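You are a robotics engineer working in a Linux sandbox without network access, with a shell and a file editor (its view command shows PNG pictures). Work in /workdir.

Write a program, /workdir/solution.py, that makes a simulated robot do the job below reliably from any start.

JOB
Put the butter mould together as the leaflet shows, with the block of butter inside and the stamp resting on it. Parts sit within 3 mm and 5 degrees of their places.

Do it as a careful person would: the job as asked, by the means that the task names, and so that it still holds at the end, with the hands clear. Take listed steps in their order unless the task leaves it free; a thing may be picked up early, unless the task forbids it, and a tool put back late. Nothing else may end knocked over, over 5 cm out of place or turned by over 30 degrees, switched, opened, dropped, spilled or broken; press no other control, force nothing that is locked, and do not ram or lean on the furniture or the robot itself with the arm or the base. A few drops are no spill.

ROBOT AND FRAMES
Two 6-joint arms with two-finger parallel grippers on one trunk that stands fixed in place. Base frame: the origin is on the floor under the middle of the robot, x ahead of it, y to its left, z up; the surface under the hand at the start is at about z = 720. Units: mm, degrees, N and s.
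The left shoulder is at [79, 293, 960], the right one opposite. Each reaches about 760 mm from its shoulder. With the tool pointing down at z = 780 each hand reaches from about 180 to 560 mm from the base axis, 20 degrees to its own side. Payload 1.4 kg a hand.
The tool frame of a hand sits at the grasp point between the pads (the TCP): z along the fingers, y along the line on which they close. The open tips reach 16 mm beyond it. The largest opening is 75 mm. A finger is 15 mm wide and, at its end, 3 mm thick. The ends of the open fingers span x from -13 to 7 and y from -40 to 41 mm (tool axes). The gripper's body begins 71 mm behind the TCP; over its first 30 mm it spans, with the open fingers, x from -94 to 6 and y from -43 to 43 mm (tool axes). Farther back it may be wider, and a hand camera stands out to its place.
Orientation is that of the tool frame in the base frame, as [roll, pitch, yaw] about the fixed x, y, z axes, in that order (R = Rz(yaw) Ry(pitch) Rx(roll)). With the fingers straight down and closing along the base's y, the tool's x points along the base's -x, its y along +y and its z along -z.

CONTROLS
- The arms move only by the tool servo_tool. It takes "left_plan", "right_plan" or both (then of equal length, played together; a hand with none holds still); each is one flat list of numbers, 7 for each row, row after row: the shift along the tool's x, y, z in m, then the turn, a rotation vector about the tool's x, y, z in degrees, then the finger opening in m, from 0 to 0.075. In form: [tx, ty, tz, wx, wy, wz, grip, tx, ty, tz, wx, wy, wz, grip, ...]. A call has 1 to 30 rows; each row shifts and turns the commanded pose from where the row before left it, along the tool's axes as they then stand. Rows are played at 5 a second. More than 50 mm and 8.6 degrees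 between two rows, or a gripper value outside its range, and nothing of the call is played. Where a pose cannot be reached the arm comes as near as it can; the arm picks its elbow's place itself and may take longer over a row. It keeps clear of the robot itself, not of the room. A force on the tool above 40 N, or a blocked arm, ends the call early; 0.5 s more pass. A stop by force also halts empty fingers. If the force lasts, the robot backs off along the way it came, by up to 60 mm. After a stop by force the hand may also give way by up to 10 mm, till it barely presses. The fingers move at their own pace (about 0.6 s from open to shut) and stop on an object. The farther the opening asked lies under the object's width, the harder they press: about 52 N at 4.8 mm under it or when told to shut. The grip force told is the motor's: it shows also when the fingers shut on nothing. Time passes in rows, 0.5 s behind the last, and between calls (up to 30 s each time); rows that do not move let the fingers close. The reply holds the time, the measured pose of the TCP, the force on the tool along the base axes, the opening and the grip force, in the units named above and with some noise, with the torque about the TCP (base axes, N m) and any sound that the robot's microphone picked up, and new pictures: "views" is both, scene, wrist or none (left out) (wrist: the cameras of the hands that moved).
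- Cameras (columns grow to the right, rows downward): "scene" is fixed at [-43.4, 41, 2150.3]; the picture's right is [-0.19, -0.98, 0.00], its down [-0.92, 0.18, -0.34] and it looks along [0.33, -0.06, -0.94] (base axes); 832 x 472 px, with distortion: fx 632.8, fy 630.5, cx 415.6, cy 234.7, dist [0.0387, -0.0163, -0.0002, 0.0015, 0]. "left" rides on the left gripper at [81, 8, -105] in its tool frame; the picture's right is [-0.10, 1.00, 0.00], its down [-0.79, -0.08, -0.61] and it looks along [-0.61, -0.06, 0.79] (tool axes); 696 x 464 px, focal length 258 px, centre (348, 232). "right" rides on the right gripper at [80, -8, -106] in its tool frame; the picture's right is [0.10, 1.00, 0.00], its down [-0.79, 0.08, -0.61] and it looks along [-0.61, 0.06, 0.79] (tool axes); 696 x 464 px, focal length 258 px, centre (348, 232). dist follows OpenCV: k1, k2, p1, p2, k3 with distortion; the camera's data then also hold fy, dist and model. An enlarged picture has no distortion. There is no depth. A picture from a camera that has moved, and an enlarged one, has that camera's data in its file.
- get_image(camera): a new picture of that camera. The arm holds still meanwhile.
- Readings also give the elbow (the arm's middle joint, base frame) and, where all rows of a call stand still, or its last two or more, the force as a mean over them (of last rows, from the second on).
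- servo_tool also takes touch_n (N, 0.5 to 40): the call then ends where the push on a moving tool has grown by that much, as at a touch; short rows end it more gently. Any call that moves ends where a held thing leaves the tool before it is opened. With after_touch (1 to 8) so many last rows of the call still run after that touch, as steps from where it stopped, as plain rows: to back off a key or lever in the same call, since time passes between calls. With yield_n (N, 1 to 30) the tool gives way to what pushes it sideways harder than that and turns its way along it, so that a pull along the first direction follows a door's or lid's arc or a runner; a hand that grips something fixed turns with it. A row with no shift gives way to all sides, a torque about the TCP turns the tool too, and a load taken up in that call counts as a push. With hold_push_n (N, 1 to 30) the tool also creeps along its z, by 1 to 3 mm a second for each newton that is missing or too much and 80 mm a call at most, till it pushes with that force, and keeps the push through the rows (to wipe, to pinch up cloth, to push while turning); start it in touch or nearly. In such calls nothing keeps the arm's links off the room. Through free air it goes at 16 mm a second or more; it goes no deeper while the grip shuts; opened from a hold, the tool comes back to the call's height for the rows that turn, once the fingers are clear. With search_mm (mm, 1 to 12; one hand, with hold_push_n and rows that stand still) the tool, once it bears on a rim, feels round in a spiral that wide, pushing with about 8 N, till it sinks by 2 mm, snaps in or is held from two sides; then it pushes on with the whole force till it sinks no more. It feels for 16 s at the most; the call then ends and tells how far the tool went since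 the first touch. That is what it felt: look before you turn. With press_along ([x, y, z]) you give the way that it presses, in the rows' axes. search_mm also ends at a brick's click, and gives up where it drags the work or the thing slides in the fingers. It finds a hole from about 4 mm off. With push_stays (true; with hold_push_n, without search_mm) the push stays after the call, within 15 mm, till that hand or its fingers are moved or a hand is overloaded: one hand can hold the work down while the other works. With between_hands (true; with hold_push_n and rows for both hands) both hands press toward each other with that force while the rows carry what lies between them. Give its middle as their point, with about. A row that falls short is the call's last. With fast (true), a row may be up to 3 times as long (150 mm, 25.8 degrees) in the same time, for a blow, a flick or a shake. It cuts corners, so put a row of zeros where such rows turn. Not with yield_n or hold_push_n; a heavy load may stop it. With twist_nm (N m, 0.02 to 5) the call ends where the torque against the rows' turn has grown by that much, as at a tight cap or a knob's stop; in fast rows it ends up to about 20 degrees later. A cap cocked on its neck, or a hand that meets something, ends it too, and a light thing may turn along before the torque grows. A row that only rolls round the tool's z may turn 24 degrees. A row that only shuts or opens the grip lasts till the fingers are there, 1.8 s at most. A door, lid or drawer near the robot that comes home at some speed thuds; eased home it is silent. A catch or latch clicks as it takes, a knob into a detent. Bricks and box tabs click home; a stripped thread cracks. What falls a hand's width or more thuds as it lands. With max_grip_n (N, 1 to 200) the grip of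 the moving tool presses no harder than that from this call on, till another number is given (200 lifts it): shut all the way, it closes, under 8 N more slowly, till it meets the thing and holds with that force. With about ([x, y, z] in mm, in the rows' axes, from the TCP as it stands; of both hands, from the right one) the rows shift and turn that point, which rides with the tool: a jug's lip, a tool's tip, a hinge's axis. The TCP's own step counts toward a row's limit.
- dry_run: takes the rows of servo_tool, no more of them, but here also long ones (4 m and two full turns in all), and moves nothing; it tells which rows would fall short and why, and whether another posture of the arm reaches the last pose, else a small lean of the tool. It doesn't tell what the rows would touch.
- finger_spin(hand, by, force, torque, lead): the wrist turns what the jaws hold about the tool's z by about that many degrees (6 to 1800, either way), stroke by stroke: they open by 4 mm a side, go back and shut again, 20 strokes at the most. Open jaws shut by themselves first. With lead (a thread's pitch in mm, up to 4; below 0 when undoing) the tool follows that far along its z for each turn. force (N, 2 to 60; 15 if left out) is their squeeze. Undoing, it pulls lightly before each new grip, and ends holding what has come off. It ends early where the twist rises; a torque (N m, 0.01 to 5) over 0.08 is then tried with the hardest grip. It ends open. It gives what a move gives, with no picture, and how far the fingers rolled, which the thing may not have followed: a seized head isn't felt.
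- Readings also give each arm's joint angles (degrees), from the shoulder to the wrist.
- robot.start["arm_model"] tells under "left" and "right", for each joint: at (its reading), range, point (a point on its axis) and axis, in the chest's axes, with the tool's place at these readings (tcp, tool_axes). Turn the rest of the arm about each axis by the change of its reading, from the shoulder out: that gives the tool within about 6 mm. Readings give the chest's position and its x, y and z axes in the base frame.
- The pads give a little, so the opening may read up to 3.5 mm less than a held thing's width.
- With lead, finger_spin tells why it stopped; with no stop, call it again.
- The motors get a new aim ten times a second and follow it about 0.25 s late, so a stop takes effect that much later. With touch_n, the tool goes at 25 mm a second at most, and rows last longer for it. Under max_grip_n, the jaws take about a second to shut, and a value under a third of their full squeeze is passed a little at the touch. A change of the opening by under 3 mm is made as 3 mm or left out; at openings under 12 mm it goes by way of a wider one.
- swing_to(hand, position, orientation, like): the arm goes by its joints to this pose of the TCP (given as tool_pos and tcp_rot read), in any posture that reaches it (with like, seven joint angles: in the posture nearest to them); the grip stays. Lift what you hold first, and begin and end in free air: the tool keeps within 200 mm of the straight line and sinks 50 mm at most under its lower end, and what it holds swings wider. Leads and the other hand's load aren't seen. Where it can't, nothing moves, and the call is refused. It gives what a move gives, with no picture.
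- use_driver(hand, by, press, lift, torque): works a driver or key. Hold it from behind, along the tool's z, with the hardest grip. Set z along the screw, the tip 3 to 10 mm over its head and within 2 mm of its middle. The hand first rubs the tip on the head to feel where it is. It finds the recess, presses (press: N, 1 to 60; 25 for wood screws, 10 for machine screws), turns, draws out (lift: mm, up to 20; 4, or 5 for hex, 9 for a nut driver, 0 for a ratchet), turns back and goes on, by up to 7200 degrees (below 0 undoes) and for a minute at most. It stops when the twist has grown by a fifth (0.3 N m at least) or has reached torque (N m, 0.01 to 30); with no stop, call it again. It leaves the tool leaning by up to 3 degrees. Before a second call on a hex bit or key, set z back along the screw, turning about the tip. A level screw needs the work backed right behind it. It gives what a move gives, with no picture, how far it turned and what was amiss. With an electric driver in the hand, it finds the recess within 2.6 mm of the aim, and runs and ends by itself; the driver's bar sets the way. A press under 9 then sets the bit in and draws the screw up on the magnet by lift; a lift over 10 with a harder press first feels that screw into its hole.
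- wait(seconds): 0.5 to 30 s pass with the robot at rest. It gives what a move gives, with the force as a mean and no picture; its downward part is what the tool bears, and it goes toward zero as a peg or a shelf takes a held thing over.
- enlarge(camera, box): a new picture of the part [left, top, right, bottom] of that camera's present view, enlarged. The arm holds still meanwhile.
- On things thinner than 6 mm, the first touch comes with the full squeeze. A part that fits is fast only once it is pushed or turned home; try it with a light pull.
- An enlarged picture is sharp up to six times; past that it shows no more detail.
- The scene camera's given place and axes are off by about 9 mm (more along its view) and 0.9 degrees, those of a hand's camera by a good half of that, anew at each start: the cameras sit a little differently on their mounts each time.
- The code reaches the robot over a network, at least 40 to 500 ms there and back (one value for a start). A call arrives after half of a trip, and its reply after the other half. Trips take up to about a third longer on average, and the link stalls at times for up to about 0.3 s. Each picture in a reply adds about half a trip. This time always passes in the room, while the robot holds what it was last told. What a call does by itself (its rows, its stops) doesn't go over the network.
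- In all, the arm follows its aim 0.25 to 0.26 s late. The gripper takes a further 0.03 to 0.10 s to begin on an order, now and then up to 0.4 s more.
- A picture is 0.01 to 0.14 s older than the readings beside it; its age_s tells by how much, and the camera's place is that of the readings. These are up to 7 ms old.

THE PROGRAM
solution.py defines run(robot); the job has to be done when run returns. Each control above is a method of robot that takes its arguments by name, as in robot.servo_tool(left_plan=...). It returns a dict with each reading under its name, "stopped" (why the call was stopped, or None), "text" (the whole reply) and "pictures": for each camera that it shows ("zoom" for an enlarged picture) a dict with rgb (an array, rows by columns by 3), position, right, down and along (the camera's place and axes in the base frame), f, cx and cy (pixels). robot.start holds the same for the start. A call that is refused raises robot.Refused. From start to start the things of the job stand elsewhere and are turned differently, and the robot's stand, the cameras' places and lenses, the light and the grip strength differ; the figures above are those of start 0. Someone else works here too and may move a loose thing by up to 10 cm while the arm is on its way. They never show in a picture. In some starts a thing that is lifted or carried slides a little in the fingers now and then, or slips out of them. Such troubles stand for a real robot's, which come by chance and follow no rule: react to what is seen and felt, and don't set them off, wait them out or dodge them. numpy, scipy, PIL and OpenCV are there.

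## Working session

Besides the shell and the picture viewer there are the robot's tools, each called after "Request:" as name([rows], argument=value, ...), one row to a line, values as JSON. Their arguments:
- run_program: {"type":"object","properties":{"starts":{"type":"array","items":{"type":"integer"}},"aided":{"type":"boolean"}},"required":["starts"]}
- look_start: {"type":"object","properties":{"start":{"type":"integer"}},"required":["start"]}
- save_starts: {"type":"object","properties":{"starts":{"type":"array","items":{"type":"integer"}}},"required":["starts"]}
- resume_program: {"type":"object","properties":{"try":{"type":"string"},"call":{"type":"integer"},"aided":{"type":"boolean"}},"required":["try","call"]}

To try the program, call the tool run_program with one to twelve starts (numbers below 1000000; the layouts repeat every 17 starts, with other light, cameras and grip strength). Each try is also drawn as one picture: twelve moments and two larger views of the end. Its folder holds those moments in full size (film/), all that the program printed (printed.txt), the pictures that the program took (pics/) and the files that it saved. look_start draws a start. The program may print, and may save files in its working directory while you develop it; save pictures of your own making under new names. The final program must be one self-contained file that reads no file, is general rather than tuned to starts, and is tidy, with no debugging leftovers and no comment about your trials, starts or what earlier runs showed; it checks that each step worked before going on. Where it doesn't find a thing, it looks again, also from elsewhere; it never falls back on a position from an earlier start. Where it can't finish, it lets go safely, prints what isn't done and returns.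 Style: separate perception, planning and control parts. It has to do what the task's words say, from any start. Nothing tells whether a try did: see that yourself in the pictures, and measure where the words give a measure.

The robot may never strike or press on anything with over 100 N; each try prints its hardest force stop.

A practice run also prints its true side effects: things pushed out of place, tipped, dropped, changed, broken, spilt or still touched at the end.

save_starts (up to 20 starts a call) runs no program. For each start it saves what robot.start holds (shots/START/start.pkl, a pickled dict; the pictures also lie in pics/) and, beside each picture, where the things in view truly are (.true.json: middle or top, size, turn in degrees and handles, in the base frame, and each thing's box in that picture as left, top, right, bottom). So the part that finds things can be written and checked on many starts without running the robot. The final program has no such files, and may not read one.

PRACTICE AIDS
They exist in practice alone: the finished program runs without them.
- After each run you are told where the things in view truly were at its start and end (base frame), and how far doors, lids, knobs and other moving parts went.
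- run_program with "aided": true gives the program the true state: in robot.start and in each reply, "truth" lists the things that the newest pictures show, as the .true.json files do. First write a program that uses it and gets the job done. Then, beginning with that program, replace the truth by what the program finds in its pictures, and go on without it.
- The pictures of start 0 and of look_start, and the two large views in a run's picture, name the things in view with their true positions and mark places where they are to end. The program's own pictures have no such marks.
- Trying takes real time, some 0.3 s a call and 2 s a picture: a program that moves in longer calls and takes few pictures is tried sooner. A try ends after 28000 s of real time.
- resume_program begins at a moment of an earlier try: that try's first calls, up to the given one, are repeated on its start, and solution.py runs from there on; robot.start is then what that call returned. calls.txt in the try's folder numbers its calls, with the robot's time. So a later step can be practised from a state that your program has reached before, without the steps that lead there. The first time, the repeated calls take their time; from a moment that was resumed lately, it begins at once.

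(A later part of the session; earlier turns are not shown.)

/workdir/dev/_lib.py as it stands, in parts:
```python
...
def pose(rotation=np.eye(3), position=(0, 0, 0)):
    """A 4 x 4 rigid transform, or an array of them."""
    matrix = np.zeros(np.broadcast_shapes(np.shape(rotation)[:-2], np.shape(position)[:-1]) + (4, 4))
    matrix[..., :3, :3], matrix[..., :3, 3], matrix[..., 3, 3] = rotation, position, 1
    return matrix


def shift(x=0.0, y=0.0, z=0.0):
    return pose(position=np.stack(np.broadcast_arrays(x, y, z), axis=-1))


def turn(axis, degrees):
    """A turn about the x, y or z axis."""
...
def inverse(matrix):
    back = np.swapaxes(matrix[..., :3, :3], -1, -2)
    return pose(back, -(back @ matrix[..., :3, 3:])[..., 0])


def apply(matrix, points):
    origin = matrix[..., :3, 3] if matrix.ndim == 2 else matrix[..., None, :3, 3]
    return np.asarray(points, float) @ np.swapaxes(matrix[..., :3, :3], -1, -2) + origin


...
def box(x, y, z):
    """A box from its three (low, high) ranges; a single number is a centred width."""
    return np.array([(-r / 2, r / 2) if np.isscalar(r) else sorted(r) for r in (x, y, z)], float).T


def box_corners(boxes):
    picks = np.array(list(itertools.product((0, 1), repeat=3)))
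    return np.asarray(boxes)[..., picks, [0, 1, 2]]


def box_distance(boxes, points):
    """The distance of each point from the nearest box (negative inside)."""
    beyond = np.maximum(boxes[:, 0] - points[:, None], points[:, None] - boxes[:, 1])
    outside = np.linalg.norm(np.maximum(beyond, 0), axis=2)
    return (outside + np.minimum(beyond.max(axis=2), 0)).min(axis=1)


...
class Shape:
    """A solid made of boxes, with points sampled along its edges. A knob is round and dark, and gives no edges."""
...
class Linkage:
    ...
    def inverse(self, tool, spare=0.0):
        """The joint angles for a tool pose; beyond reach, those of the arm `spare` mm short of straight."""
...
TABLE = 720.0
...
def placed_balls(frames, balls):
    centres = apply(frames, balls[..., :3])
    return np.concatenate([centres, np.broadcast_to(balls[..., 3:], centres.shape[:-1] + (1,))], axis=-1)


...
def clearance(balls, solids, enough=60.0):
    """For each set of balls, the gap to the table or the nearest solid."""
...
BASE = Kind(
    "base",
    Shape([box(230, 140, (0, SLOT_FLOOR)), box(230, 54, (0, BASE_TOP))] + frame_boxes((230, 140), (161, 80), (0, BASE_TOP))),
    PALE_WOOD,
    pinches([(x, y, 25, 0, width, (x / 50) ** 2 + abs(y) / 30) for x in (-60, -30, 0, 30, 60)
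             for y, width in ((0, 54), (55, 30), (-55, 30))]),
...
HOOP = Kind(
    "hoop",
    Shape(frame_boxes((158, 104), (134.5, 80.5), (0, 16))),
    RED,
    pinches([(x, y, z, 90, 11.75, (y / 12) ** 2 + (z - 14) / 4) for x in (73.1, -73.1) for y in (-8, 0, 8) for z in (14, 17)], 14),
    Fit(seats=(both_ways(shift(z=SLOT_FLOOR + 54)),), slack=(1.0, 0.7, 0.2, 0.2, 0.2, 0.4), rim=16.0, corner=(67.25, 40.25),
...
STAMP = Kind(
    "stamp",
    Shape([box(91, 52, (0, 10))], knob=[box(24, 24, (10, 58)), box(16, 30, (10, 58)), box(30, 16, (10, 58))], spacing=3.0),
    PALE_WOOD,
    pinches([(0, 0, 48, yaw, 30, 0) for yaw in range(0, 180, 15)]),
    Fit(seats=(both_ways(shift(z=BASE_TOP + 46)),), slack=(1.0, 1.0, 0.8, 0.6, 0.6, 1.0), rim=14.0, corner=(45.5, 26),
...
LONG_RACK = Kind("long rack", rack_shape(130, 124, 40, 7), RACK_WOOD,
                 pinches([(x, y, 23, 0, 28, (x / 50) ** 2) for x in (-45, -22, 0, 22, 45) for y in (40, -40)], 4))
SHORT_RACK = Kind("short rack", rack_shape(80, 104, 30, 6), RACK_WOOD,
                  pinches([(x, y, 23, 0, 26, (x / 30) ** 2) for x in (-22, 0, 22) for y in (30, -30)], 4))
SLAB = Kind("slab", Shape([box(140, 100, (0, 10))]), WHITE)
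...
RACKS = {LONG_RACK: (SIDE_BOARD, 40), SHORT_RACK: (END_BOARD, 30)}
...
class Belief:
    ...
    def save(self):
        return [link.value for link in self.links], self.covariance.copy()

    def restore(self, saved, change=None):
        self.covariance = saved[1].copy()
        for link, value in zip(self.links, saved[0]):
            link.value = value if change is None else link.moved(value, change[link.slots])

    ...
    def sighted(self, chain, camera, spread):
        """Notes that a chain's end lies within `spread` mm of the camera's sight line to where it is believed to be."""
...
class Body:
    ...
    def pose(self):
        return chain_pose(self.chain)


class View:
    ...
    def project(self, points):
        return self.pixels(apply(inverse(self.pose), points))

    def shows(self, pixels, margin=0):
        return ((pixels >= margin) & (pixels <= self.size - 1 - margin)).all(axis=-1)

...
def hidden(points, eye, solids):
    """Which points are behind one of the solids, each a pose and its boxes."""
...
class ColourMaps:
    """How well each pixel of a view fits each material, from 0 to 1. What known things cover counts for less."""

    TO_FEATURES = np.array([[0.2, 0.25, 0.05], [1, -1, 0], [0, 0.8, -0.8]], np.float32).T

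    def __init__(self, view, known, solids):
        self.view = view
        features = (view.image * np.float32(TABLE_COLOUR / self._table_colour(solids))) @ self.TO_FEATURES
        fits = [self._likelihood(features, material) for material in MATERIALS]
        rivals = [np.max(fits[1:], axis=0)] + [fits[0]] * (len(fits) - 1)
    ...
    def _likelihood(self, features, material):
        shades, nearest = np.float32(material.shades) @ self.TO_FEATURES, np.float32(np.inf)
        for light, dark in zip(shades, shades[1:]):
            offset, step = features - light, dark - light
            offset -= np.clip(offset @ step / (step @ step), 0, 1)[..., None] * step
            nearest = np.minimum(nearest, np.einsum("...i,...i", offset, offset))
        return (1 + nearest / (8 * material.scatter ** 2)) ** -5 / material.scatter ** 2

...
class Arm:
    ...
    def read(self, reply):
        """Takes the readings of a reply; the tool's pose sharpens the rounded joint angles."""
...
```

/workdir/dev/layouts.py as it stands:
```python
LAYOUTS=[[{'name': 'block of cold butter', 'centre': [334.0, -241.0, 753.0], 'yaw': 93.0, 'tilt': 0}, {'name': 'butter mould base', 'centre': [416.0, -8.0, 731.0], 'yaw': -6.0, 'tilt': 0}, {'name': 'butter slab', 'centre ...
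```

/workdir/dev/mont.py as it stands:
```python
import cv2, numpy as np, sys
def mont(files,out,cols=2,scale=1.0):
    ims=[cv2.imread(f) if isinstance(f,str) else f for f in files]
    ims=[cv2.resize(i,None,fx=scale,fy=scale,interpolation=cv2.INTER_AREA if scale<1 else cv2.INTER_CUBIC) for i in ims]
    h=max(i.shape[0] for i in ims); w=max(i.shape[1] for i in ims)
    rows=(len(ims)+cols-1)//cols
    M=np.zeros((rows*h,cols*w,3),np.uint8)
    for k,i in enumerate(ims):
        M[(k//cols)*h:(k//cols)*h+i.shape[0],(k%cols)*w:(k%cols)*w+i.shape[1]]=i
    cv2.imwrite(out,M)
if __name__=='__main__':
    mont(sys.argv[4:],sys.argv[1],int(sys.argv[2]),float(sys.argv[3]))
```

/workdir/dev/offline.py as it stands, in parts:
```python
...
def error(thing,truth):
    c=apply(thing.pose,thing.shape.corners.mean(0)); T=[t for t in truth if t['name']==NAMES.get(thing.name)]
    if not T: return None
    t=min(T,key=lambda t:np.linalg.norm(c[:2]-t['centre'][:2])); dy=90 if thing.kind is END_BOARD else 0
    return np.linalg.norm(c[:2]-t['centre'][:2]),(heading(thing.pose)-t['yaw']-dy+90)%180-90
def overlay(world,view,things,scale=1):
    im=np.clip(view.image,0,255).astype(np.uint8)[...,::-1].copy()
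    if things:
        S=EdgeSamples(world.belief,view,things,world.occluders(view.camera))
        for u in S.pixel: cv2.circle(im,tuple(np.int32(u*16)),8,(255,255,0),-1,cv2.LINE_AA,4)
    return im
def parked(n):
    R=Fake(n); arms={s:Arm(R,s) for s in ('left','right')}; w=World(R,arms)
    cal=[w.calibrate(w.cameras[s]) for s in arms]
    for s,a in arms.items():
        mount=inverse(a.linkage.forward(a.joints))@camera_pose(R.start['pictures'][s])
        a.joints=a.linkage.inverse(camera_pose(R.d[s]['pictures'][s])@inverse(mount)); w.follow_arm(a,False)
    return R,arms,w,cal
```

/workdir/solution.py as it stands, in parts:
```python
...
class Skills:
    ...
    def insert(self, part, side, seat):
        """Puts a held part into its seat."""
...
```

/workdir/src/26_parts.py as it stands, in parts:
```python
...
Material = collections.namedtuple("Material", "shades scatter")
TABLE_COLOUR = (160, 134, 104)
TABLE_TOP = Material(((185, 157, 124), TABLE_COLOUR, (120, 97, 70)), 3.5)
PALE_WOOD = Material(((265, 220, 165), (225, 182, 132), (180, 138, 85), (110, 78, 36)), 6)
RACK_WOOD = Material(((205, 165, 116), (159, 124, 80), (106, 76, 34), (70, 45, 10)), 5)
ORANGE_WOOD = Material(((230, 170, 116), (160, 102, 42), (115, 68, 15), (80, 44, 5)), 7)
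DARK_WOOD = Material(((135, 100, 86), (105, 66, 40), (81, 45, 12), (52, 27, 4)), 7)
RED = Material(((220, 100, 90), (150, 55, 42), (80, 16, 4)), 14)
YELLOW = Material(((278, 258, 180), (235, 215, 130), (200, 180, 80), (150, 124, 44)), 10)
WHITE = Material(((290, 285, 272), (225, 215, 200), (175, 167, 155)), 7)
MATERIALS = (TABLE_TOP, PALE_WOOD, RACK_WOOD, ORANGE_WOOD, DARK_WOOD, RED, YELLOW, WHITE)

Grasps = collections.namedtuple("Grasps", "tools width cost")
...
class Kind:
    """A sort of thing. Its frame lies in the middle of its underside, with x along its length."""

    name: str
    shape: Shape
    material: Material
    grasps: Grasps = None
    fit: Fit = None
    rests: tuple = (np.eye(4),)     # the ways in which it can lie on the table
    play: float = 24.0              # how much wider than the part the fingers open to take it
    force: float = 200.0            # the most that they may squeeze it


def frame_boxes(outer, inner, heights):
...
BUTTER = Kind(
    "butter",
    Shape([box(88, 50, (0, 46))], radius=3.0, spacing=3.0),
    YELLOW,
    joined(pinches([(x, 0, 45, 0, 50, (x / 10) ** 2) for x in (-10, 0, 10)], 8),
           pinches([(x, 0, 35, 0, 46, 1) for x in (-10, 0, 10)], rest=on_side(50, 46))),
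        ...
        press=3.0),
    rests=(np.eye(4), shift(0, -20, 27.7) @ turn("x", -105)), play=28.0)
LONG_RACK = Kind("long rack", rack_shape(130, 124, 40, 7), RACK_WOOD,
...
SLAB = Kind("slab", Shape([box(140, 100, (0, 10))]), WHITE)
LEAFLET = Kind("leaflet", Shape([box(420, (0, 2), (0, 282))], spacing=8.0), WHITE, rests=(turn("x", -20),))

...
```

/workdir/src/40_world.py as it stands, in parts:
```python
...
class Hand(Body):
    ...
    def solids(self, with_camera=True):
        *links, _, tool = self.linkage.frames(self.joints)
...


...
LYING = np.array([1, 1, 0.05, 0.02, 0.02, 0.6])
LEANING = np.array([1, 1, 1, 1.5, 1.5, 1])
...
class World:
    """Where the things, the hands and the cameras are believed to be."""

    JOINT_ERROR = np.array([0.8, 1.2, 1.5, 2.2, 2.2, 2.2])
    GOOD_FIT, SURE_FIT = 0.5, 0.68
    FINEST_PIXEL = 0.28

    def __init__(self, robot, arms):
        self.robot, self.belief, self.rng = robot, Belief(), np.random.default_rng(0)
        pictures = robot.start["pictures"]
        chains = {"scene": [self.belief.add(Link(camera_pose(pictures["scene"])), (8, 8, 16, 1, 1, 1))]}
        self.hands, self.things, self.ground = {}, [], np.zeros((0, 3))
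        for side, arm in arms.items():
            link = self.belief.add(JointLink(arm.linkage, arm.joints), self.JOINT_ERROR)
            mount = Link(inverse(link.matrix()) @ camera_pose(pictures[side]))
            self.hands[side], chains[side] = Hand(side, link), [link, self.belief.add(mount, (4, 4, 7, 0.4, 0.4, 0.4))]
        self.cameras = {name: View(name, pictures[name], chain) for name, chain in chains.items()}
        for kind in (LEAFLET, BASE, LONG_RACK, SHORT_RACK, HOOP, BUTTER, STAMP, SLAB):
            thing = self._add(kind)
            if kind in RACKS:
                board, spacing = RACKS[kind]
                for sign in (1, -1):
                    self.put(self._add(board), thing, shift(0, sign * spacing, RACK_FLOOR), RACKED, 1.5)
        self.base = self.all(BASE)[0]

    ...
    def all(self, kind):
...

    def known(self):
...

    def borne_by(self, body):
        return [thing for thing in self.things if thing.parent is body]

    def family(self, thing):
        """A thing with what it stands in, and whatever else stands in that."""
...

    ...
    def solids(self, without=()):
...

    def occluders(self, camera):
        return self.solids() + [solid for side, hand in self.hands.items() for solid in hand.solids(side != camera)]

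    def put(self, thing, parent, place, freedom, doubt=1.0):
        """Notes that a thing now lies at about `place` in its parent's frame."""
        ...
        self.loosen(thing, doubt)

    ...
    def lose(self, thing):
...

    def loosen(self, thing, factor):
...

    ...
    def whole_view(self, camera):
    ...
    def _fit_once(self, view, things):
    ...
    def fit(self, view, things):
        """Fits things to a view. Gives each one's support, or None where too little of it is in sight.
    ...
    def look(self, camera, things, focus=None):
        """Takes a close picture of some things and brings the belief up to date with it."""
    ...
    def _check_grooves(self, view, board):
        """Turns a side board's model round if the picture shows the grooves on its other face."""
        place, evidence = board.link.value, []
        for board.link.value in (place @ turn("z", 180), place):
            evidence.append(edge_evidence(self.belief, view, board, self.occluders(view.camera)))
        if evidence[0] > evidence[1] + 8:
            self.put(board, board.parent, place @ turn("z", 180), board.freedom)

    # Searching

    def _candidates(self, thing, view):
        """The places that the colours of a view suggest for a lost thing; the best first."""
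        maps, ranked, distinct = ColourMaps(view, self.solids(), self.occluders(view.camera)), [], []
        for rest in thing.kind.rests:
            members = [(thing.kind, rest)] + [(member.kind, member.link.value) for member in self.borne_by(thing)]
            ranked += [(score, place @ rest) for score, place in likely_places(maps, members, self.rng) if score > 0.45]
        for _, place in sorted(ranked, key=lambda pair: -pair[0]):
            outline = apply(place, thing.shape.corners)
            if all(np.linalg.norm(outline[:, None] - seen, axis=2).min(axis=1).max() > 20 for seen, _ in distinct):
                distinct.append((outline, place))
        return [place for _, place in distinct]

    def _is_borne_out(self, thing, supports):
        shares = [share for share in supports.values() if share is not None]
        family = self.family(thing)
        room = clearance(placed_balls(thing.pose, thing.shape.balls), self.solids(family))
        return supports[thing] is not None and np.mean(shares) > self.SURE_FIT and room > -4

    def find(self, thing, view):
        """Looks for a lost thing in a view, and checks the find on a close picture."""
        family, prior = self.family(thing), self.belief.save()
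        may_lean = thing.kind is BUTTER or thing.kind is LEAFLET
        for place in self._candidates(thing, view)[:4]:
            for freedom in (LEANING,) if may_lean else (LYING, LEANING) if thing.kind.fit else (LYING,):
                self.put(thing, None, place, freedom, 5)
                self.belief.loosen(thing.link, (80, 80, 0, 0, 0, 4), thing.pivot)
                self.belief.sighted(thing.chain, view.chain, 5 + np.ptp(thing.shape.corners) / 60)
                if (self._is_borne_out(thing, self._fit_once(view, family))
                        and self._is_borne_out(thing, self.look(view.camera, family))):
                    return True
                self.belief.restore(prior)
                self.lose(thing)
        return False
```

View /tmp/m.png

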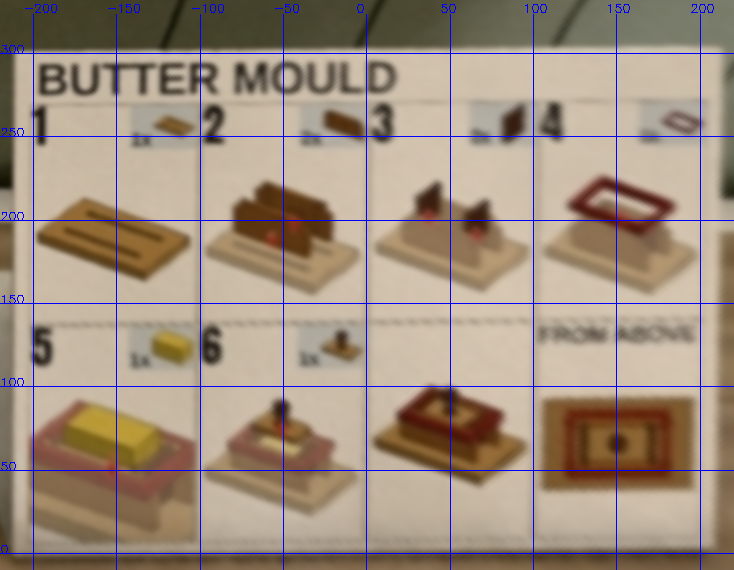

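```bash
cd /workdir && python3 - <<'EOF'
import re
p='src/26_parts.py'; s=open(p).read()
s=s.replace('''WHITE = Material(((290, 285, 272), (225, 215, 200), (175, 167, 155)), 7)
MATERIALS = (TABLE_TOP, PALE_WOOD, RACK_WOOD, ORANGE_WOOD, DARK_WOOD, RED, YELLOW, WHITE)''','''WHITE = Material(((290, 285, 272), (225, 215, 200), (175, 167, 155)), 7)
BROWN_INK = Material(((200, 150, 90), (140, 80, 35), (100, 35, 20)), 14)
MATERIALS = (TABLE_TOP, PALE_WOOD, RACK_WOOD, ORANGE_WOOD, DARK_WOOD, RED, YELLOW, WHITE, BROWN_INK)''')
s=s.replace('''    force: float = 200.0            # the most that they may squeeze it
''','''    force: float = 200.0            # the most that they may squeeze it
    marks: tuple = ()               # another material, and the boxes where it shows
''')
s=s.replace('''rests=(np.eye(4), shift(0, -20, 27.7) @ turn("x", -105)), play=28.0)''','''rests=(np.eye(4), shift(0, -20, 27.7) @ turn("x", -105)), play=28.0, marks=(DARK_WOOD, [box(20, 20, (26, 56))]))''')
s=s.replace('''LEAFLET = Kind("leaflet", Shape([box(420, (0, 2), (0, 282))], spacing=8.0), WHITE, rests=(turn("x", -20),))''',
'''LEAFLET = Kind("leaflet", Shape([box(420, (0, 2), (0, 305))], spacing=8.0), WHITE, rests=(turn("x", -30),),
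               marks=(BROWN_INK, [box((x - 24, x + 24), (0, 1), (z - 12, z + 12))
                                  for x, z in ((-151, 192), (-51, 202), (50, 78), (152, 66))]))''')
open(p,'w').write(s)
EOF
cat > src/35_detect.py <<'EOF'
class ColourMaps:
    """How well each pixel of a view fits each material, from 0 to 1."""

    TO_FEATURES = np.array([[0.2, 0.25, 0.05], [1, -1, 0], [0, 0.8, -0.8]], np.float32).T

    def __init__(self, view, solids):
        self.view = view
        features = (view.image * np.float32(TABLE_COLOUR / self._table_colour(solids))) @ self.TO_FEATURES
        fits = [self._likelihood(features, material) for material in MATERIALS]
        rivals = [np.max(fits[1:], axis=0)] + [fits[0]] * (len(fits) - 1)
        maps = [fit / (fit + rival + 4e-4) for fit, rival in zip(fits, rivals)]
        self.plain = self.maps = np.pad(maps, ((0, 0), (1, 1), (1, 1)), constant_values=0.3)

    def _table_colour(self, solids):
        points = np.array(list(itertools.product(range(300, 650, 8), range(-450, 350, 8), [TABLE + 1])))
        pixels = self.view.project(points)
        bare = self.view.shows(pixels) & ~hidden(points, self.view.pose[:3, 3], solids)
        return np.median(self.view.colours(pixels[bare][None])[0], axis=0) if bare.sum() > 50 else np.array(TABLE_COLOUR)

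    def _likelihood(self, features, material):
        shades, nearest = np.float32(material.shades) @ self.TO_FEATURES, np.float32(np.inf)
        for light, dark in zip(shades, shades[1:]):
            offset, step = features - light, dark - light
            offset -= np.clip(offset @ step / (step @ step), 0, 1)[..., None] * step
            nearest = np.minimum(nearest, np.einsum("...i,...i", offset, offset))
        return (1 + nearest / (8 * material.scatter ** 2)) ** -5 / material.scatter ** 2

    def discount(self, solids):
        """Lets the pixels that known solids cover count for less."""
        covered = np.zeros(self.plain.shape[1:], np.uint8)
        for frame, boxes in solids:
            for corners in apply(inverse(self.view.pose) @ frame, box_corners(boxes)):
                if corners[:, 2].min() > 20:
                    cv2.fillConvexPoly(covered, cv2.convexHull(np.int32(self.view.pixels(corners) + 1.5)), 1)
        self.maps = self.plain * np.float32(1 - 0.5 * covered)
        self.maps[0, covered > 0] = 0.6

    def cells(self, places, points):
        pixels = self.view.pixels(apply(inverse(self.view.pose) @ places, points))
        return tuple(np.moveaxis(np.clip(pixels + 1.5, 0, self.view.size + 1).astype(np.int32), -1, 0)[::-1])


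class Template:
    """Points in some things that stand together (kind, pose) and on the table round them, in groups of one material."""

    def __init__(self, members, rng):
        def within(boxes, count):
            picks = np.array(boxes)[rng.integers(len(boxes), size=count)]
            return rng.uniform(picks[:, 0], picks[:, 1])

        groups = []
        for kind, place in members:
            shape = kind.shape
            inset = (shape.points - 4 * (shape.face_a + shape.face_b))[shape.convex]
            groups.append((kind.material, apply(place, np.vstack([rng.choice(inset, 45), within(shape.boxes, 25)]))))
            if kind.marks:
                groups.append((kind.marks[0], apply(place, within(kind.marks[1], 30))))
        corners = np.vstack([apply(place, kind.shape.corners) for kind, place in members])
        ground = within([(corners.min(axis=0) - 18, corners.max(axis=0) + 18)], 3000) * (1, 1, 0)
        gaps = np.min([box_distance(kind.shape.solid, apply(inverse(place), ground)) for kind, place in members], axis=0)
        groups.append((TABLE_TOP, ground[(gaps > 7) & (gaps < 16)][:60]))
        self.points = np.vstack([points for _, points in groups])
        self.materials = np.array([MATERIALS.index(material) for material, points in groups for _ in points])
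        self.groups = np.repeat(np.eye(len(groups)), [len(points) for _, points in groups], axis=0)
        self.weights = np.r_[np.full(len(groups) - 1, 0.7 / (len(groups) - 1)), 0.3]

    def _score(self, values, picks):
        """The groups' mean fits, multiplied so that each of them has to be there."""
        groups = self.groups[picks]
        return np.exp(np.log((values @ groups + 0.6) / (groups.sum(axis=0) + 1)) @ self.weights)

    def likely_places(self, colours, rng):
        """Where on the table the things may be: pairs of a score and a pose."""
        def scores(guesses, picks=slice(None)):
            places = shift(guesses[..., 0], guesses[..., 1], TABLE) @ turn("z", guesses[..., 2])
            return self._score(colours.maps[(self.materials[picks], *colours.cells(places, self.points[picks]))], picks)

        grid = np.stack(np.meshgrid(np.arange(100, 1000, 12.0), np.arange(-800, 700, 12.0), 0), axis=-1).reshape(-1, 3)
        grid[:, 2] = rng.uniform(0, 360, len(grid))
        grid = grid[np.argsort(-scores(grid, self.materials > 0))[:1200], None] + np.outer(np.arange(0, 360, 15), (0, 0, 1))
        grid, seeds = grid.reshape(-1, 3), np.zeros((0, 3))
        for guess in grid[np.argsort(-scores(grid, slice(None, None, 2)))[:3000]]:
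            if len(seeds) < 24 and (np.abs((guess - seeds + 180) % 360 - 180) > (30, 30, 25)).any(axis=1).all():
                seeds = np.vstack([seeds, guess])
        for step in (10, 8, 6, 4, 3, 2):
            guesses = seeds[:, None] + step * np.vstack([np.zeros(3), rng.normal(size=(60, 3))])
            seeds = guesses[np.arange(len(seeds)), scores(guesses).argmax(axis=1)]
        return [(score, shift(x, y, TABLE) @ turn("z", yaw)) for score, (x, y, yaw) in zip(scores(seeds), seeds)]

    def match(self, colours, place, own, others):
        """The score at one place, from the points that no solid hides; None if most are out of sight."""
        view, points = colours.view, apply(place, self.points) + (0, 0, 1)
        eye, inside = view.pose[:3, 3], self.materials > 0
        seen = view.shows(view.project(points)) & ~hidden(points, eye, others) & (inside | ~hidden(points, eye, own))
        if seen[inside].mean() < 0.5:
            return None
        return self._score(colours.plain[(self.materials[seen], *colours.cells(place, self.points[seen]))], seen)
EOF
python3 - <<'EOF'
p='/workdir/src/40_world.py'; s=open(p).read()
i=s.index('    # Searching')
s=s[:i]+'''    # Searching

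    def colour_views(self, cameras):
        return [ColourMaps(self.whole_view(camera), self.occluders(camera)) for camera in cameras]

    def _candidates(self, thing, pictures):
        """What the colours of some pictures suggest for a lost thing, the best first: picture, template, rest, pose."""
        ranked, distinct = [], []
        for colours in pictures:
            colours.discount(self.occluders(colours.view.camera))
        for rest in thing.kind.rests:
            template = Template([(thing.kind, rest)] + [(one.kind, one.link.value) for one in self.borne_by(thing)], self.rng)
            ranked += [(score - 0.05 * (rest is not thing.kind.rests[0]), (colours, template, rest, place @ rest))
                       for colours in pictures for score, place in template.likely_places(colours, self.rng) if score > 0.5]
        for _, candidate in sorted(ranked, key=lambda pair: -pair[0]):
            outline = apply(candidate[-1], thing.shape.corners)
            if all(np.linalg.norm(outline[:, None] - seen, axis=2).min(axis=1).max() > 15
                   for seen, other in distinct if other[0] is candidate[0]):
                distinct.append((outline, candidate))
        return [candidate for _, candidate in distinct]

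    def _try_place(self, thing, candidate, freedom, pictures):
        """Fits a thing to all pictures, beginning at a candidate; tells how well edges and colours bear it out."""
        (source, template, rest, place), family, ratings = candidate, self.family(thing), []
        self.put(thing, None, place, freedom, 5)
        self.belief.loosen(thing.link, (80, 80, 0, 0, 0, 4), thing.pivot)
        self.belief.sighted(thing.chain, source.view.chain, 5 + np.ptp(thing.shape.corners) / 60)
        for colours in sorted(pictures, key=lambda picture: picture is not source):
            shares = [share for share in self._fit_once(colours.view, family).values() if share is not None]
            match = template.match(colours, thing.pose @ inverse(rest), [member.solid for member in family],
                                   self.occluders(colours.view.camera, family))
            if shares and match is not None:
                ratings.append(math.sqrt(np.mean(shares) * match))
            if not ratings or ratings[0] < self.GOOD_FIT:
                return 0.0
        room = clearance(placed_balls(thing.pose, thing.shape.balls), self.solids(family))
        return (sum(ratings) + 0.5 * self.SURE_FIT) / (len(ratings) + 0.5) if room > -6 else 0.0

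    def find(self, thing, pictures):
        """Looks for a lost thing in pictures of one moment, and checks the find on a close one."""
        may_lean = thing.kind is BUTTER or thing.kind is LEAFLET
        freedoms = (LEANING,) if may_lean else (LYING, LEANING) if thing.kind.fit else (LYING,)
        prior, trials = self.belief.save(), []
        for freedom, candidate in itertools.product(freedoms, self._candidates(thing, pictures)[:6]):
            rating = self._try_place(thing, candidate, freedom, pictures)
            trials.append((rating, candidate[0].view.camera, freedom, self.belief.save()))
            self.belief.restore(prior)
            if rating > self.PLAIN_FIT:
                break
        for rating, camera, thing.freedom, state in sorted(trials, key=lambda trial: -trial[0])[:2]:
            self.belief.restore(state)
            if rating > self.SURE_FIT and (self.look(camera, self.family(thing))[thing] or 0) > self.GOOD_FIT:
                return True
        self.belief.restore(prior)
        self.lose(thing)
        return False
'''
s=s.replace('GOOD_FIT, SURE_FIT = 0.5, 0.68','GOOD_FIT, SURE_FIT, PLAIN_FIT = 0.5, 0.68, 0.8')
s=s.replace('''    def occluders(self, camera):
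        return self.solids() + [''','''    def occluders(self, camera, without=()):
        return self.solids(without) + [''')
open(p,'w').write(s)
EOF
cat > dev/t_detect.py <<'EOF'
from offline import *
from mont import mont
import os
_t=World._try_place; LOG=[]
def tp(self,thing,cand,fr,pics):
    r=_t(self,thing,cand,fr,pics); e=error(thing,TR); LOG.append('%s%.2f%s'%(cand[0].view.camera[0],r,'' if e is None else '[%.0f/%.0f]'%e)); return r
World._try_place=tp
for n in map(int,sys.argv[1:]):
    t0=time.time(); R,arms,w,cal=parked(n); TR=LAYOUTS[n%17]
    pics=w.colour_views(('scene','left','right')); o=[]
    for th in w.things:
        if th.parent is None:
            t=time.time(); LOG.clear(); v=w.find(th,pics)
            e=error(th,TR) if v else None
            o.append('%s:%s%s %s'%(th.name[:5],'' if v else 'NONE','' if e is None else '%.0f/%.0f'%e,LOG[0][:5] if len(LOG)==1 else '{'+' '.join(LOG)+'}'))
    print(n,all(cal),' | '.join(o),R.zooms,'%.0fs'%(time.time()-t0),flush=True)
    mont([overlay(w,p.view,w.known()) for p in pics],f'/tmp/det{n}.png',2)
EOF
cat > dev/all_detect.sh <<'EOF'
cd /workdir/dev; export OMP_NUM_THREADS=1 OPENBLAS_NUM_THREADS=1
timeout 550 python3 t_detect.py 17 18 19 20 21 22 23 24 25 > /tmp/a.txt & sleep 1; timeout 550 python3 t_detect.py 26 27 28 29 30 31 32 33 > /tmp/b.txt; wait; cat /tmp/a.txt /tmp/b.txt
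EOF
bash dev/all_detect.sh
```

```text
17 True leafl: s0.89 | base:3/-0 s0.88 | long :2/-0 {l0.80[2/-0] s0.80[2/-0] r0.80[2/-0] r0.63[22/-73] r0.63[6/70] s0.64[6/-66]} | short:2/-0 s0.84 | hoop:2/-0 s0.88 | butte:NONE {r0.65[1/-1] r0.45[34/-71] s0.60[9/-1] s0.47[24/17] r0.55[32/-90] r0.46[28/40]} | stamp:3/0 r0.89 | slab:2/0 {s0.60[34/-80] s0.74[2/0] s0.56[635/36] l0.51[687/70] s0.53[34/-80] l0.00[649/79]} 7 25s
18 True leafl: s0.82 | base:5/-1 s0.87 | long :6/-1 {s0.77[6/-1] r0.66[5/-1] r0.69[4/-0] r0.66[6/-1] l0.56[34/-81] l0.59[22/-79]} | short:4/-1 {s0.79[3/-1] l0.78[3/-1] r0.68[13/0] r0.68[13/0] l0.79[4/-1] s0.58[18/89]} | hoop:11/-1 {s0.72[11/-1] r0.60[20/0] l0.73[11/-1] l0.72[11/-1] s0.56[27/89] s0.50[49/88] s0.72[11/-1] r0.59[19/-0] l0.68[8/-4] l0.67[9/-5] s0.57[29/89] s0.00[48/88]} | butte:NONE {s0.65[8/-1] l0.50[43/-32] s0.57[16/-8] r0.52[32/39] r0.54[16/1] r0.51[24/-13]} | stamp:13/-2 {s0.71[12/-1] r0.50[32/2] s0.63[14/21] l0.71[12/-2] l0.60[16/-27] l0.71[12/-1] s0.71[13/-1] r0.52[26/2] s0.63[16/21] l0.72[13/-2] l0.63[13/-27] l0.72[12/-1]} | slab:9/-1 {s0.71[8/-1] s0.71[9/-1] r0.56[16/1] l0.70[8/-1] r0.52[12/6] s0.55[19/-40]} 7 31s
19 True leafl: l0.84 | base:5/0 r0.85 | long : s0.83 | short:4/0 l0.84 | hoop:5/1 s0.90 | butte:4/0 {r0.52[14/-32] r0.80[5/0]} | stamp:3/0 {s0.71[2/-0] s0.67[11/19] s0.69[6/-25] s0.65[7/-27] s0.67[6/-10] s0.66[10/-0] s0.72[2/0] s0.68[11/18] s0.68[7/-25] s0.64[7/-26] s0.66[7/-3] s0.00[7/-3]} | slab:5/1 s0.82 8 20s
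20 True leafl: s0.86 | base:2/0 s0.86 | long :2/0 r0.81 | short:3/-0 s0.81 | hoop:4/1 s0.88 | butte:3/-0 r0.83 | stamp:1/-0 r0.86 | slab:2/0 s0.83 8 19s
21 True leafl: s0.82 | base:2/0 s0.84 | long :7/0 r0.82 | short:7/0 s0.81 | hoop:11/1 s0.84 | butte:12/2 {s0.75[12/0] r0.71[9/1] l0.78[12/2] s0.78[12/1] s0.71[12/-0] s0.55[18/-73]} | stamp:13/1 {r0.75[11/0] l0.76[13/1] l0.75[12/1] l0.76[13/1] l0.60[15/58] l0.54[23/73] r0.76[6/0] l0.74[14/1] l0.75[14/1] l0.70[15/1] l0.00[14/59] l0.56[19/85]} | slab:11/1 {s0.76[10/1] r0.72[6/1] l0.76[10/1] l0.76[10/1] l0.76[11/1] r0.48[669/75]} 8 24s
22 True leafl: s0.86 | base:11/-0 s0.83 | long :10/1 s0.85 | short:8/0 s0.84 | hoop:8/0 s0.87 | butte:8/0 r0.87 | stamp:7/-0 r0.88 | slab:6/-0 s0.85 8 24s
23 True leafl: s0.85 | base:5/-0 s0.86 | long :3/-0 s0.82 | short:4/-1 s0.85 | hoop:7/-0 s0.89 | butte:6/-0 r0.90 | stamp:6/0 s0.86 | slab:6/-0 s0.89 8 22s
24 True leafl: s0.89 | base:14/-1 s0.88 | long :18/-1 {r0.66[17/-65] r0.74[19/-4] r0.70[20/-11] s0.79[16/-0] r0.61[26/-53] r0.79[18/-1]} | short:16/0 s0.86 | hoop:11/-1 s0.84 | butte:12/-1 s0.87 | stamp:12/0 s0.91 | slab:12/-0 s0.86 8 16s
25 True leafl: s0.82 | base:8/-1 r0.82 | long : s0.82 | short:7/-0 s0.85 | hoop:7/-0 s0.86 | butte:7/-1 s0.80 | stamp:8/-0 r0.81 | slab:6/0 {r0.73[6/0] s0.52[602/46] s0.48[587/56] s0.53[604/41] s0.50[581/31] s0.52[598/12]} 8 15s
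26 True leafl: r0.87 | base:16/0 s0.83 | long :14/0 {r0.77[15/-0] l0.76[10/0] s0.78[14/0] l0.63[8/-84] s0.77[14/0] l0.59[22/-89]} | short:14/-0 s0.82 | hoop:13/-0 s0.88 | butte:14/-1 {s0.74[14/-2] s0.69[11/16] s0.64[13/-32] s0.73[14/-3] s0.73[11/-49] s0.69[8/-31]} | stamp:12/0 r0.85 | slab:12/0 s0.86 8 24s
27 True leafl: s0.88 | base:7/0 s0.85 | long :10/1 {s0.69[13/-1] r0.78[7/0] r0.69[12/-3] l0.57[29/-89] l0.58[28/-89] l0.81[11/1]} | short:9/1 s0.82 | hoop:3/1 r0.83 | butte:3/1 {s0.79[3/1] s0.51[32/5] s0.57[14/6] r0.49[35/-38] s0.50[1/-3] s0.66[6/-1]} | stamp:1/0 s0.82 | slab:45/2 {s0.75[45/2] s0.49[606/16] s0.54[649/65] s0.51[588/28] s0.55[599/-71] s0.51[627/-21]} 8 22s
28 True leafl: s0.87 | base:3/-0 {r0.71[3/-0] r0.69[3/-0] r0.69[3/-0] r0.69[3/-0] r0.66[4/-1] r0.55[22/2]} | long : s0.83 | short:2/-1 l0.82 | hoop:5/-0 s0.86 | butte:NONE {l0.42[88/3] l0.00[53/-0] l0.40[39/-43] l0.42[29/-70] l0.39[27/87] l0.45[28/87]} | stamp:4/-1 r0.81 | slab:3/-0 {r0.79[3/-0] s0.78[3/-0] l0.61[5/5] l0.61[9/2] s0.00[9/39] r0.00[9/-40]} 7 15s
29 True leafl: s0.88 | base:3/-0 s0.88 | long :4/-1 r0.81 | short:NONE {r0.54[457/56] r0.51[462/43] r0.48[464/48] r0.49[465/47] r0.43[476/-42] r0.46[439/-82]} | hoop:5/-1 r0.86 | butte:6/-0 {s0.78[6/-0] s0.72[37/-41] s0.68[18/39] s0.78[6/0] s0.65[15/-3] s0.67[21/-3]} | stamp:5/-1 s0.88 | slab:5/0 s0.84 7 19s
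30 True leafl: s0.83 | base:10/-0 s0.88 | long : {s0.79 s0.79 r0.79 s0.69 l0.55 r0.66} | short:8/-0 s0.86 | hoop:6/-0 r0.88 | butte:7/-1 {s0.79[7/-1] s0.75[6/-1] s0.77[6/6] s0.70[16/-1] s0.78[6/-1] s0.64[19/18]} | stamp:7/-0 s0.84 | slab:4/-0 s0.84 8 24s
31 True leafl: s0.87 | base:4/-1 s0.88 | long :5/-1 s0.82 | short:4/-0 s0.82 | hoop:5/1 s0.84 | butte:5/-0 s0.87 | stamp:5/-0 s0.87 | slab:4/-1 s0.86 8 22s
32 True leafl: s0.89 | base:5/-0 s0.88 | long :4/0 s0.84 | short:5/0 s0.86 | hoop:7/1 s0.88 | butte:5/1 {l0.52[22/34] s0.76[6/-1] l0.51[26/45] l0.78[5/0] l0.35[89/64] l0.52[19/11]} | stamp:6/0 r0.87 | slab:5/1 {s0.58[580/-77] r0.87[5/1]} 8 23s
33 True leafl: s0.88 | base:3/0 s0.87 | long :6/-0 {s0.67[11/-1] r0.79[5/-0] l0.58[24/83] l0.80[6/-0] l0.80[6/-0] l0.61[12/14]} | short:6/-0 s0.83 | hoop:6/-0 s0.87 | butte:6/1 s0.82 | stamp:5/0 s0.86 | slab:6/0 s0.86 8 16s
```

```bash
cd /workdir && python3 - <<'EOF'
import cv2,sys
sys.path.insert(0,'dev')
from mont import mont
ims=[]
for n in (18,28,29):
    a=cv2.imread(f'/tmp/det{n}.png'); ims+= [a[:472,:832],a[:472,832:832+696],a[472:,:696]]
mont(ims,'/tmp/m.png',3,0.8)
EOF
```

```text
(no output)
```

View /tmp/m.png

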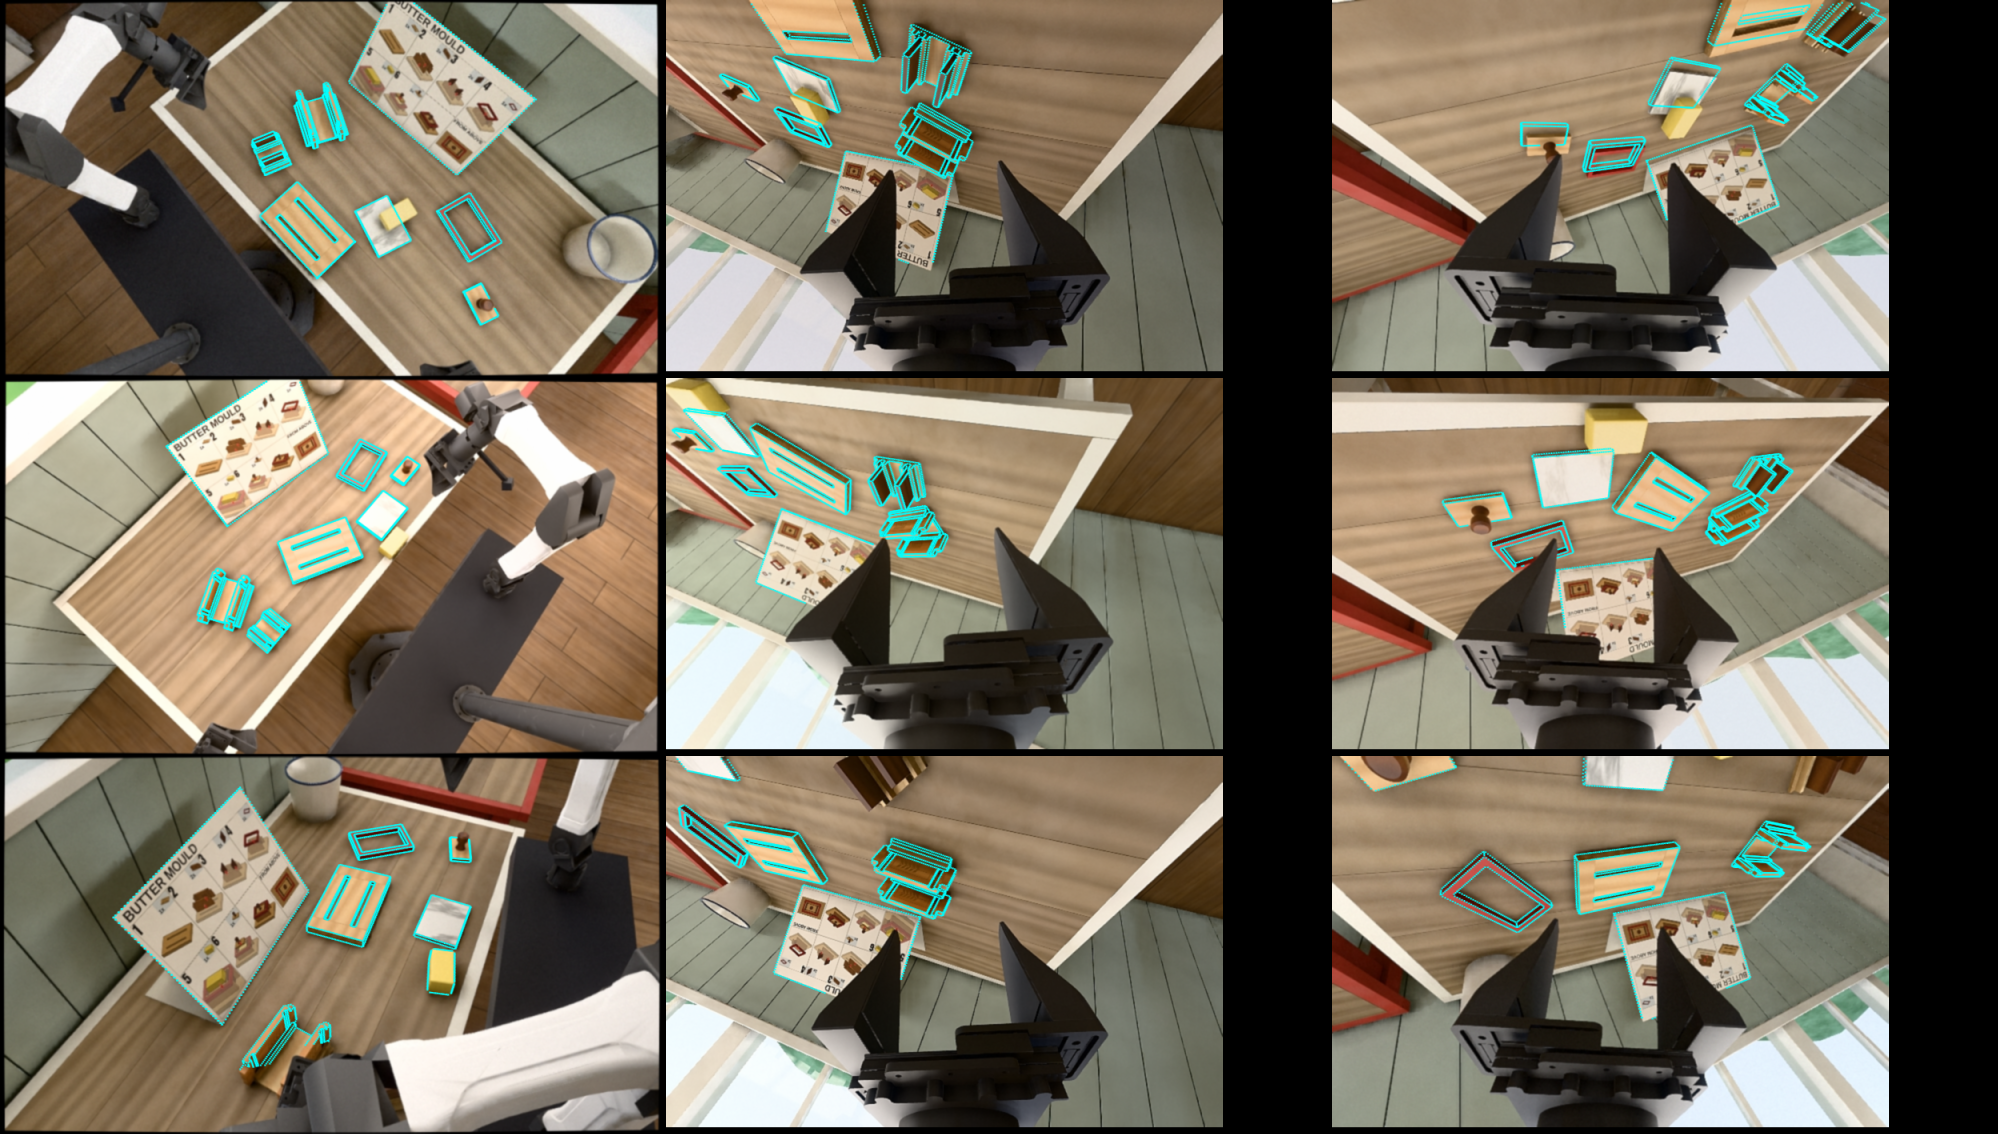

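```bash
cd /workdir && python3 - <<'EOF'
p='/workdir/src/35_detect.py'; s=open(p).read()
s=s.replace('''        features = (view.image * np.float32(TABLE_COLOUR / self._table_colour(solids))) @ self.TO_FEATURES
        fits = [self._likelihood(features, material) for material in MATERIALS]''','''        gain = np.float32(TABLE_COLOUR / self._table_colour(solids))
        features = (view.image * gain) @ self.TO_FEATURES
        fits = [self._likelihood(features, material, 255 * gain) for material in MATERIALS]''')
s=s.replace('''    def _likelihood(self, features, material):
        shades, nearest = np.float32(material.shades) @ self.TO_FEATURES, np.float32(np.inf)''','''    def _likelihood(self, features, material, brightest):
        shades, nearest = np.minimum(np.float32(material.shades), brightest) @ self.TO_FEATURES, np.float32(np.inf)''')
s=s.replace("np.clip(offset @ step / (step @ step), 0, 1)","np.clip(offset @ step / (step @ step + 1), 0, 1)")
open(p,'w').write(s)
p='/workdir/src/40_world.py'; s=open(p).read()
s=s.replace("def find(self, thing, pictures):","def find(self, thing, pictures, least=SURE_FIT):")
s=s.replace("if rating > self.SURE_FIT and (self.look(","if rating > least and (self.look(")
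s=s.replace("for kind in (LEAFLET, BASE, LONG_RACK, SHORT_RACK, HOOP, BUTTER, STAMP, SLAB):","for kind in (BASE, LONG_RACK, SHORT_RACK, HOOP, LEAFLET, BUTTER, STAMP, SLAB):")
s=s.replace('''    def borne_by(self, body):''','''    def lost(self):
        return [thing for thing in self.things if thing.lost]

    def borne_by(self, body):''')
s=s.rstrip('\n')+'''

    def survey(self):
        """Finds what it can. The scene camera's plain finds serve to line the hands' cameras up with it."""
        scene, *others = pictures = self.colour_views(self.cameras)
        for thing in self.lost():
            if thing.kind in (BASE, HOOP, *RACKS):
                self.find(thing, [scene], self.PLAIN_FIT)
        for colours in others:
            self.fit(colours.view, self.known())
        for thing in self.lost():
            self.find(thing, pictures)
        return pictures
'''
open(p,'w').write(s)
EOF
cat > dev/t_detect.py <<'EOF'
from offline import *
from mont import mont
import os
_t=World._try_place; _f=World.find; _m=Template.match; LOG=[]; O=[]; M=[]
def m(self,*a):
    r=_m(self,*a); M.append('%s%s'%(a[0].view.camera[0],'-' if r is None else '%.0f'%(100*r))); return r
Template.match=m
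def tp(self,thing,cand,fr,pics):
    M.clear(); r=_t(self,thing,cand,fr,pics); e=error(thing,TR); LOG.append((r,'%.2f(%s)%s'%(r,''.join(M),'' if e is None else '[%.0f/%.0f]'%e),e)); return r
def f(self,th,*a):
    LOG.clear(); v=_f(self,th,*a); L=sorted(LOG,key=lambda t:-t[0]); e=error(th,TR) if v else None
    if not v or len(L)>1 or (e and (e[0]>45 or abs(e[1])>4)):
        wrong=[l for l in L[1:] if l[2] and (l[2][0]>45 or abs(l[2][1])>8)]
        O.append('%s:%s %s'%(th.name[:5],'' if v else 'NONE',' '.join(l[1] for l in L[:1]+wrong[:1])))
    return v
World._try_place=tp; World.find=f
for n in map(int,sys.argv[1:]):
    t0=time.time(); R,arms,w,cal=parked(n); TR=LAYOUTS[n%17]; O.clear()
    pics=w.survey()
    E=[e for e in (error(th,TR) for th in w.known()) if e]
    print(n,all(cal),'LOST' ,[t.name for t in w.lost()],'err %.0f/%.0f'%tuple(np.abs(E).max(0)),' | '.join(O),'%.0fs'%(time.time()-t0),flush=True)
    mont([overlay(w,p.view,w.known()) for p in pics],f'/tmp/det{n}.png',2)
EOF
bash dev/all_detect.sh
```

```text
17 True LOST [] err 2/0 long :NONE 0.77(s79)[10/0] 0.00(s38)[428/73] | butte: 0.69(r79s49l30)[0/-0] 0.46(r81s36l29)[13/29] 24s
18 True LOST [] err 6/1 long :NONE 0.78(s86)[11/-0] 0.62(s63)[26/-86] | butte: 0.79(s66l69r60)[5/-0] 0.58(s68l50r53)[25/-17] 21s
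19 True LOST [] err 4/1 stamp: 0.73(s81l-r-)[2/1] 0.58(s51l-r-)[15/42] 14s
20 True LOST [] err 2/1 long :NONE 0.75(s73)[10/0] 0.63(s66)[11/78] | short:NONE 0.74(s75)[15/0] 0.67(s71)[160/-84] 17s
21 True LOST [] err 5/1 base:NONE 0.80(s92)[6/0] 0.73(s78)[48/0] | long :NONE 0.78(s81)[8/1] 0.68(s70)[22/76] 16s
22 True LOST [] err 5/1  12s
23 True LOST [] err 7/1  12s
24 True LOST [] err 12/1 long :NONE 0.78(s84)[19/-0] 0.68(s66)[39/-77] 14s
25 True LOST [] err 6/1 base:NONE 0.78(s92)[16/0] 0.69(s69)[63/0] | long :NONE 0.79(s83) 14s
26 True LOST [] err 9/1 long :NONE 0.78(s76)[10/0] 0.62(s63)[24/-89] | short:NONE 0.80(s83)[4/-0] 0.57(s70)[433/-15] | butte: 0.74(s70l-r-)[7/-2] 0.73(s81l-r-)[17/-76] 21s
27 True LOST ['butter', 'slab'] err 18/2 long :NONE 0.79(s82)[8/0] 0.66(s76)[20/-83] | hoop:NONE 0.00(s52)[521/-40] 0.00(s50)[520/65] | long : 0.77(l75s73r80)[12/1] 0.60(l78s63r50)[39/-80] | butte:NONE 0.62(s72l-r73)[4/2] 0.57(l89s46r37)[19/-82] | slab:NONE 0.56(s74l36r-)[605/-69] 0.53(s58l31r-)[592/88] 23s
28 True LOST [] err 5/1 base:NONE 0.63(s72)[409/87] 0.62(s64)[405/-86] | long :NONE 0.80(s79) | short:NONE 0.66(s58)[131/-67] 0.57(s54)[716/-2] | base: 0.77(r93s43l83)[2/-0] | butte: 0.78(s77l82r55)[1/0] 0.48(s89l58r2)[88/88] 21s
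29 True LOST [] err 7/1 long :NONE  | short:NONE 0.60(s46)[883/-57] 0.00(s32)[264/57] | short: 0.86(l81s-r84)[6/0] 0.52(r59s-l42)[475/-25] | butte: 0.76(s65l-r-)[7/-0] 0.72(s66l-r-)[22/38] 17s
30 True LOST [] err 2/1 hoop:NONE  | leafl: 0.84(s83l81r81) | butte: 0.80(s77l-r-)[1/-2] 0.63(s62l-r-)[24/30] 13s
31 True LOST [] err 6/2 long :NONE 0.78(s81)[14/-0] 0.63(s61)[35/-75] 16s
32 True LOST [] err 7/1 long :NONE 0.78(s81)[14/1] 0.64(s61)[85/-4] | butte: 0.80(l69s62r70)[5/1] 0.54(l80s46r64)[24/50] 14s
33 True LOST [] err 5/1 long :NONE 0.76(s74)[24/-1] 0.66(s64)[63/-29] | short:NONE 0.80(s79)[27/-0] 0.62(s65)[400/-45] | long : 0.78(s69l65r77)[4/-0] 0.62(l74s62r63)[12/13] 16s
```

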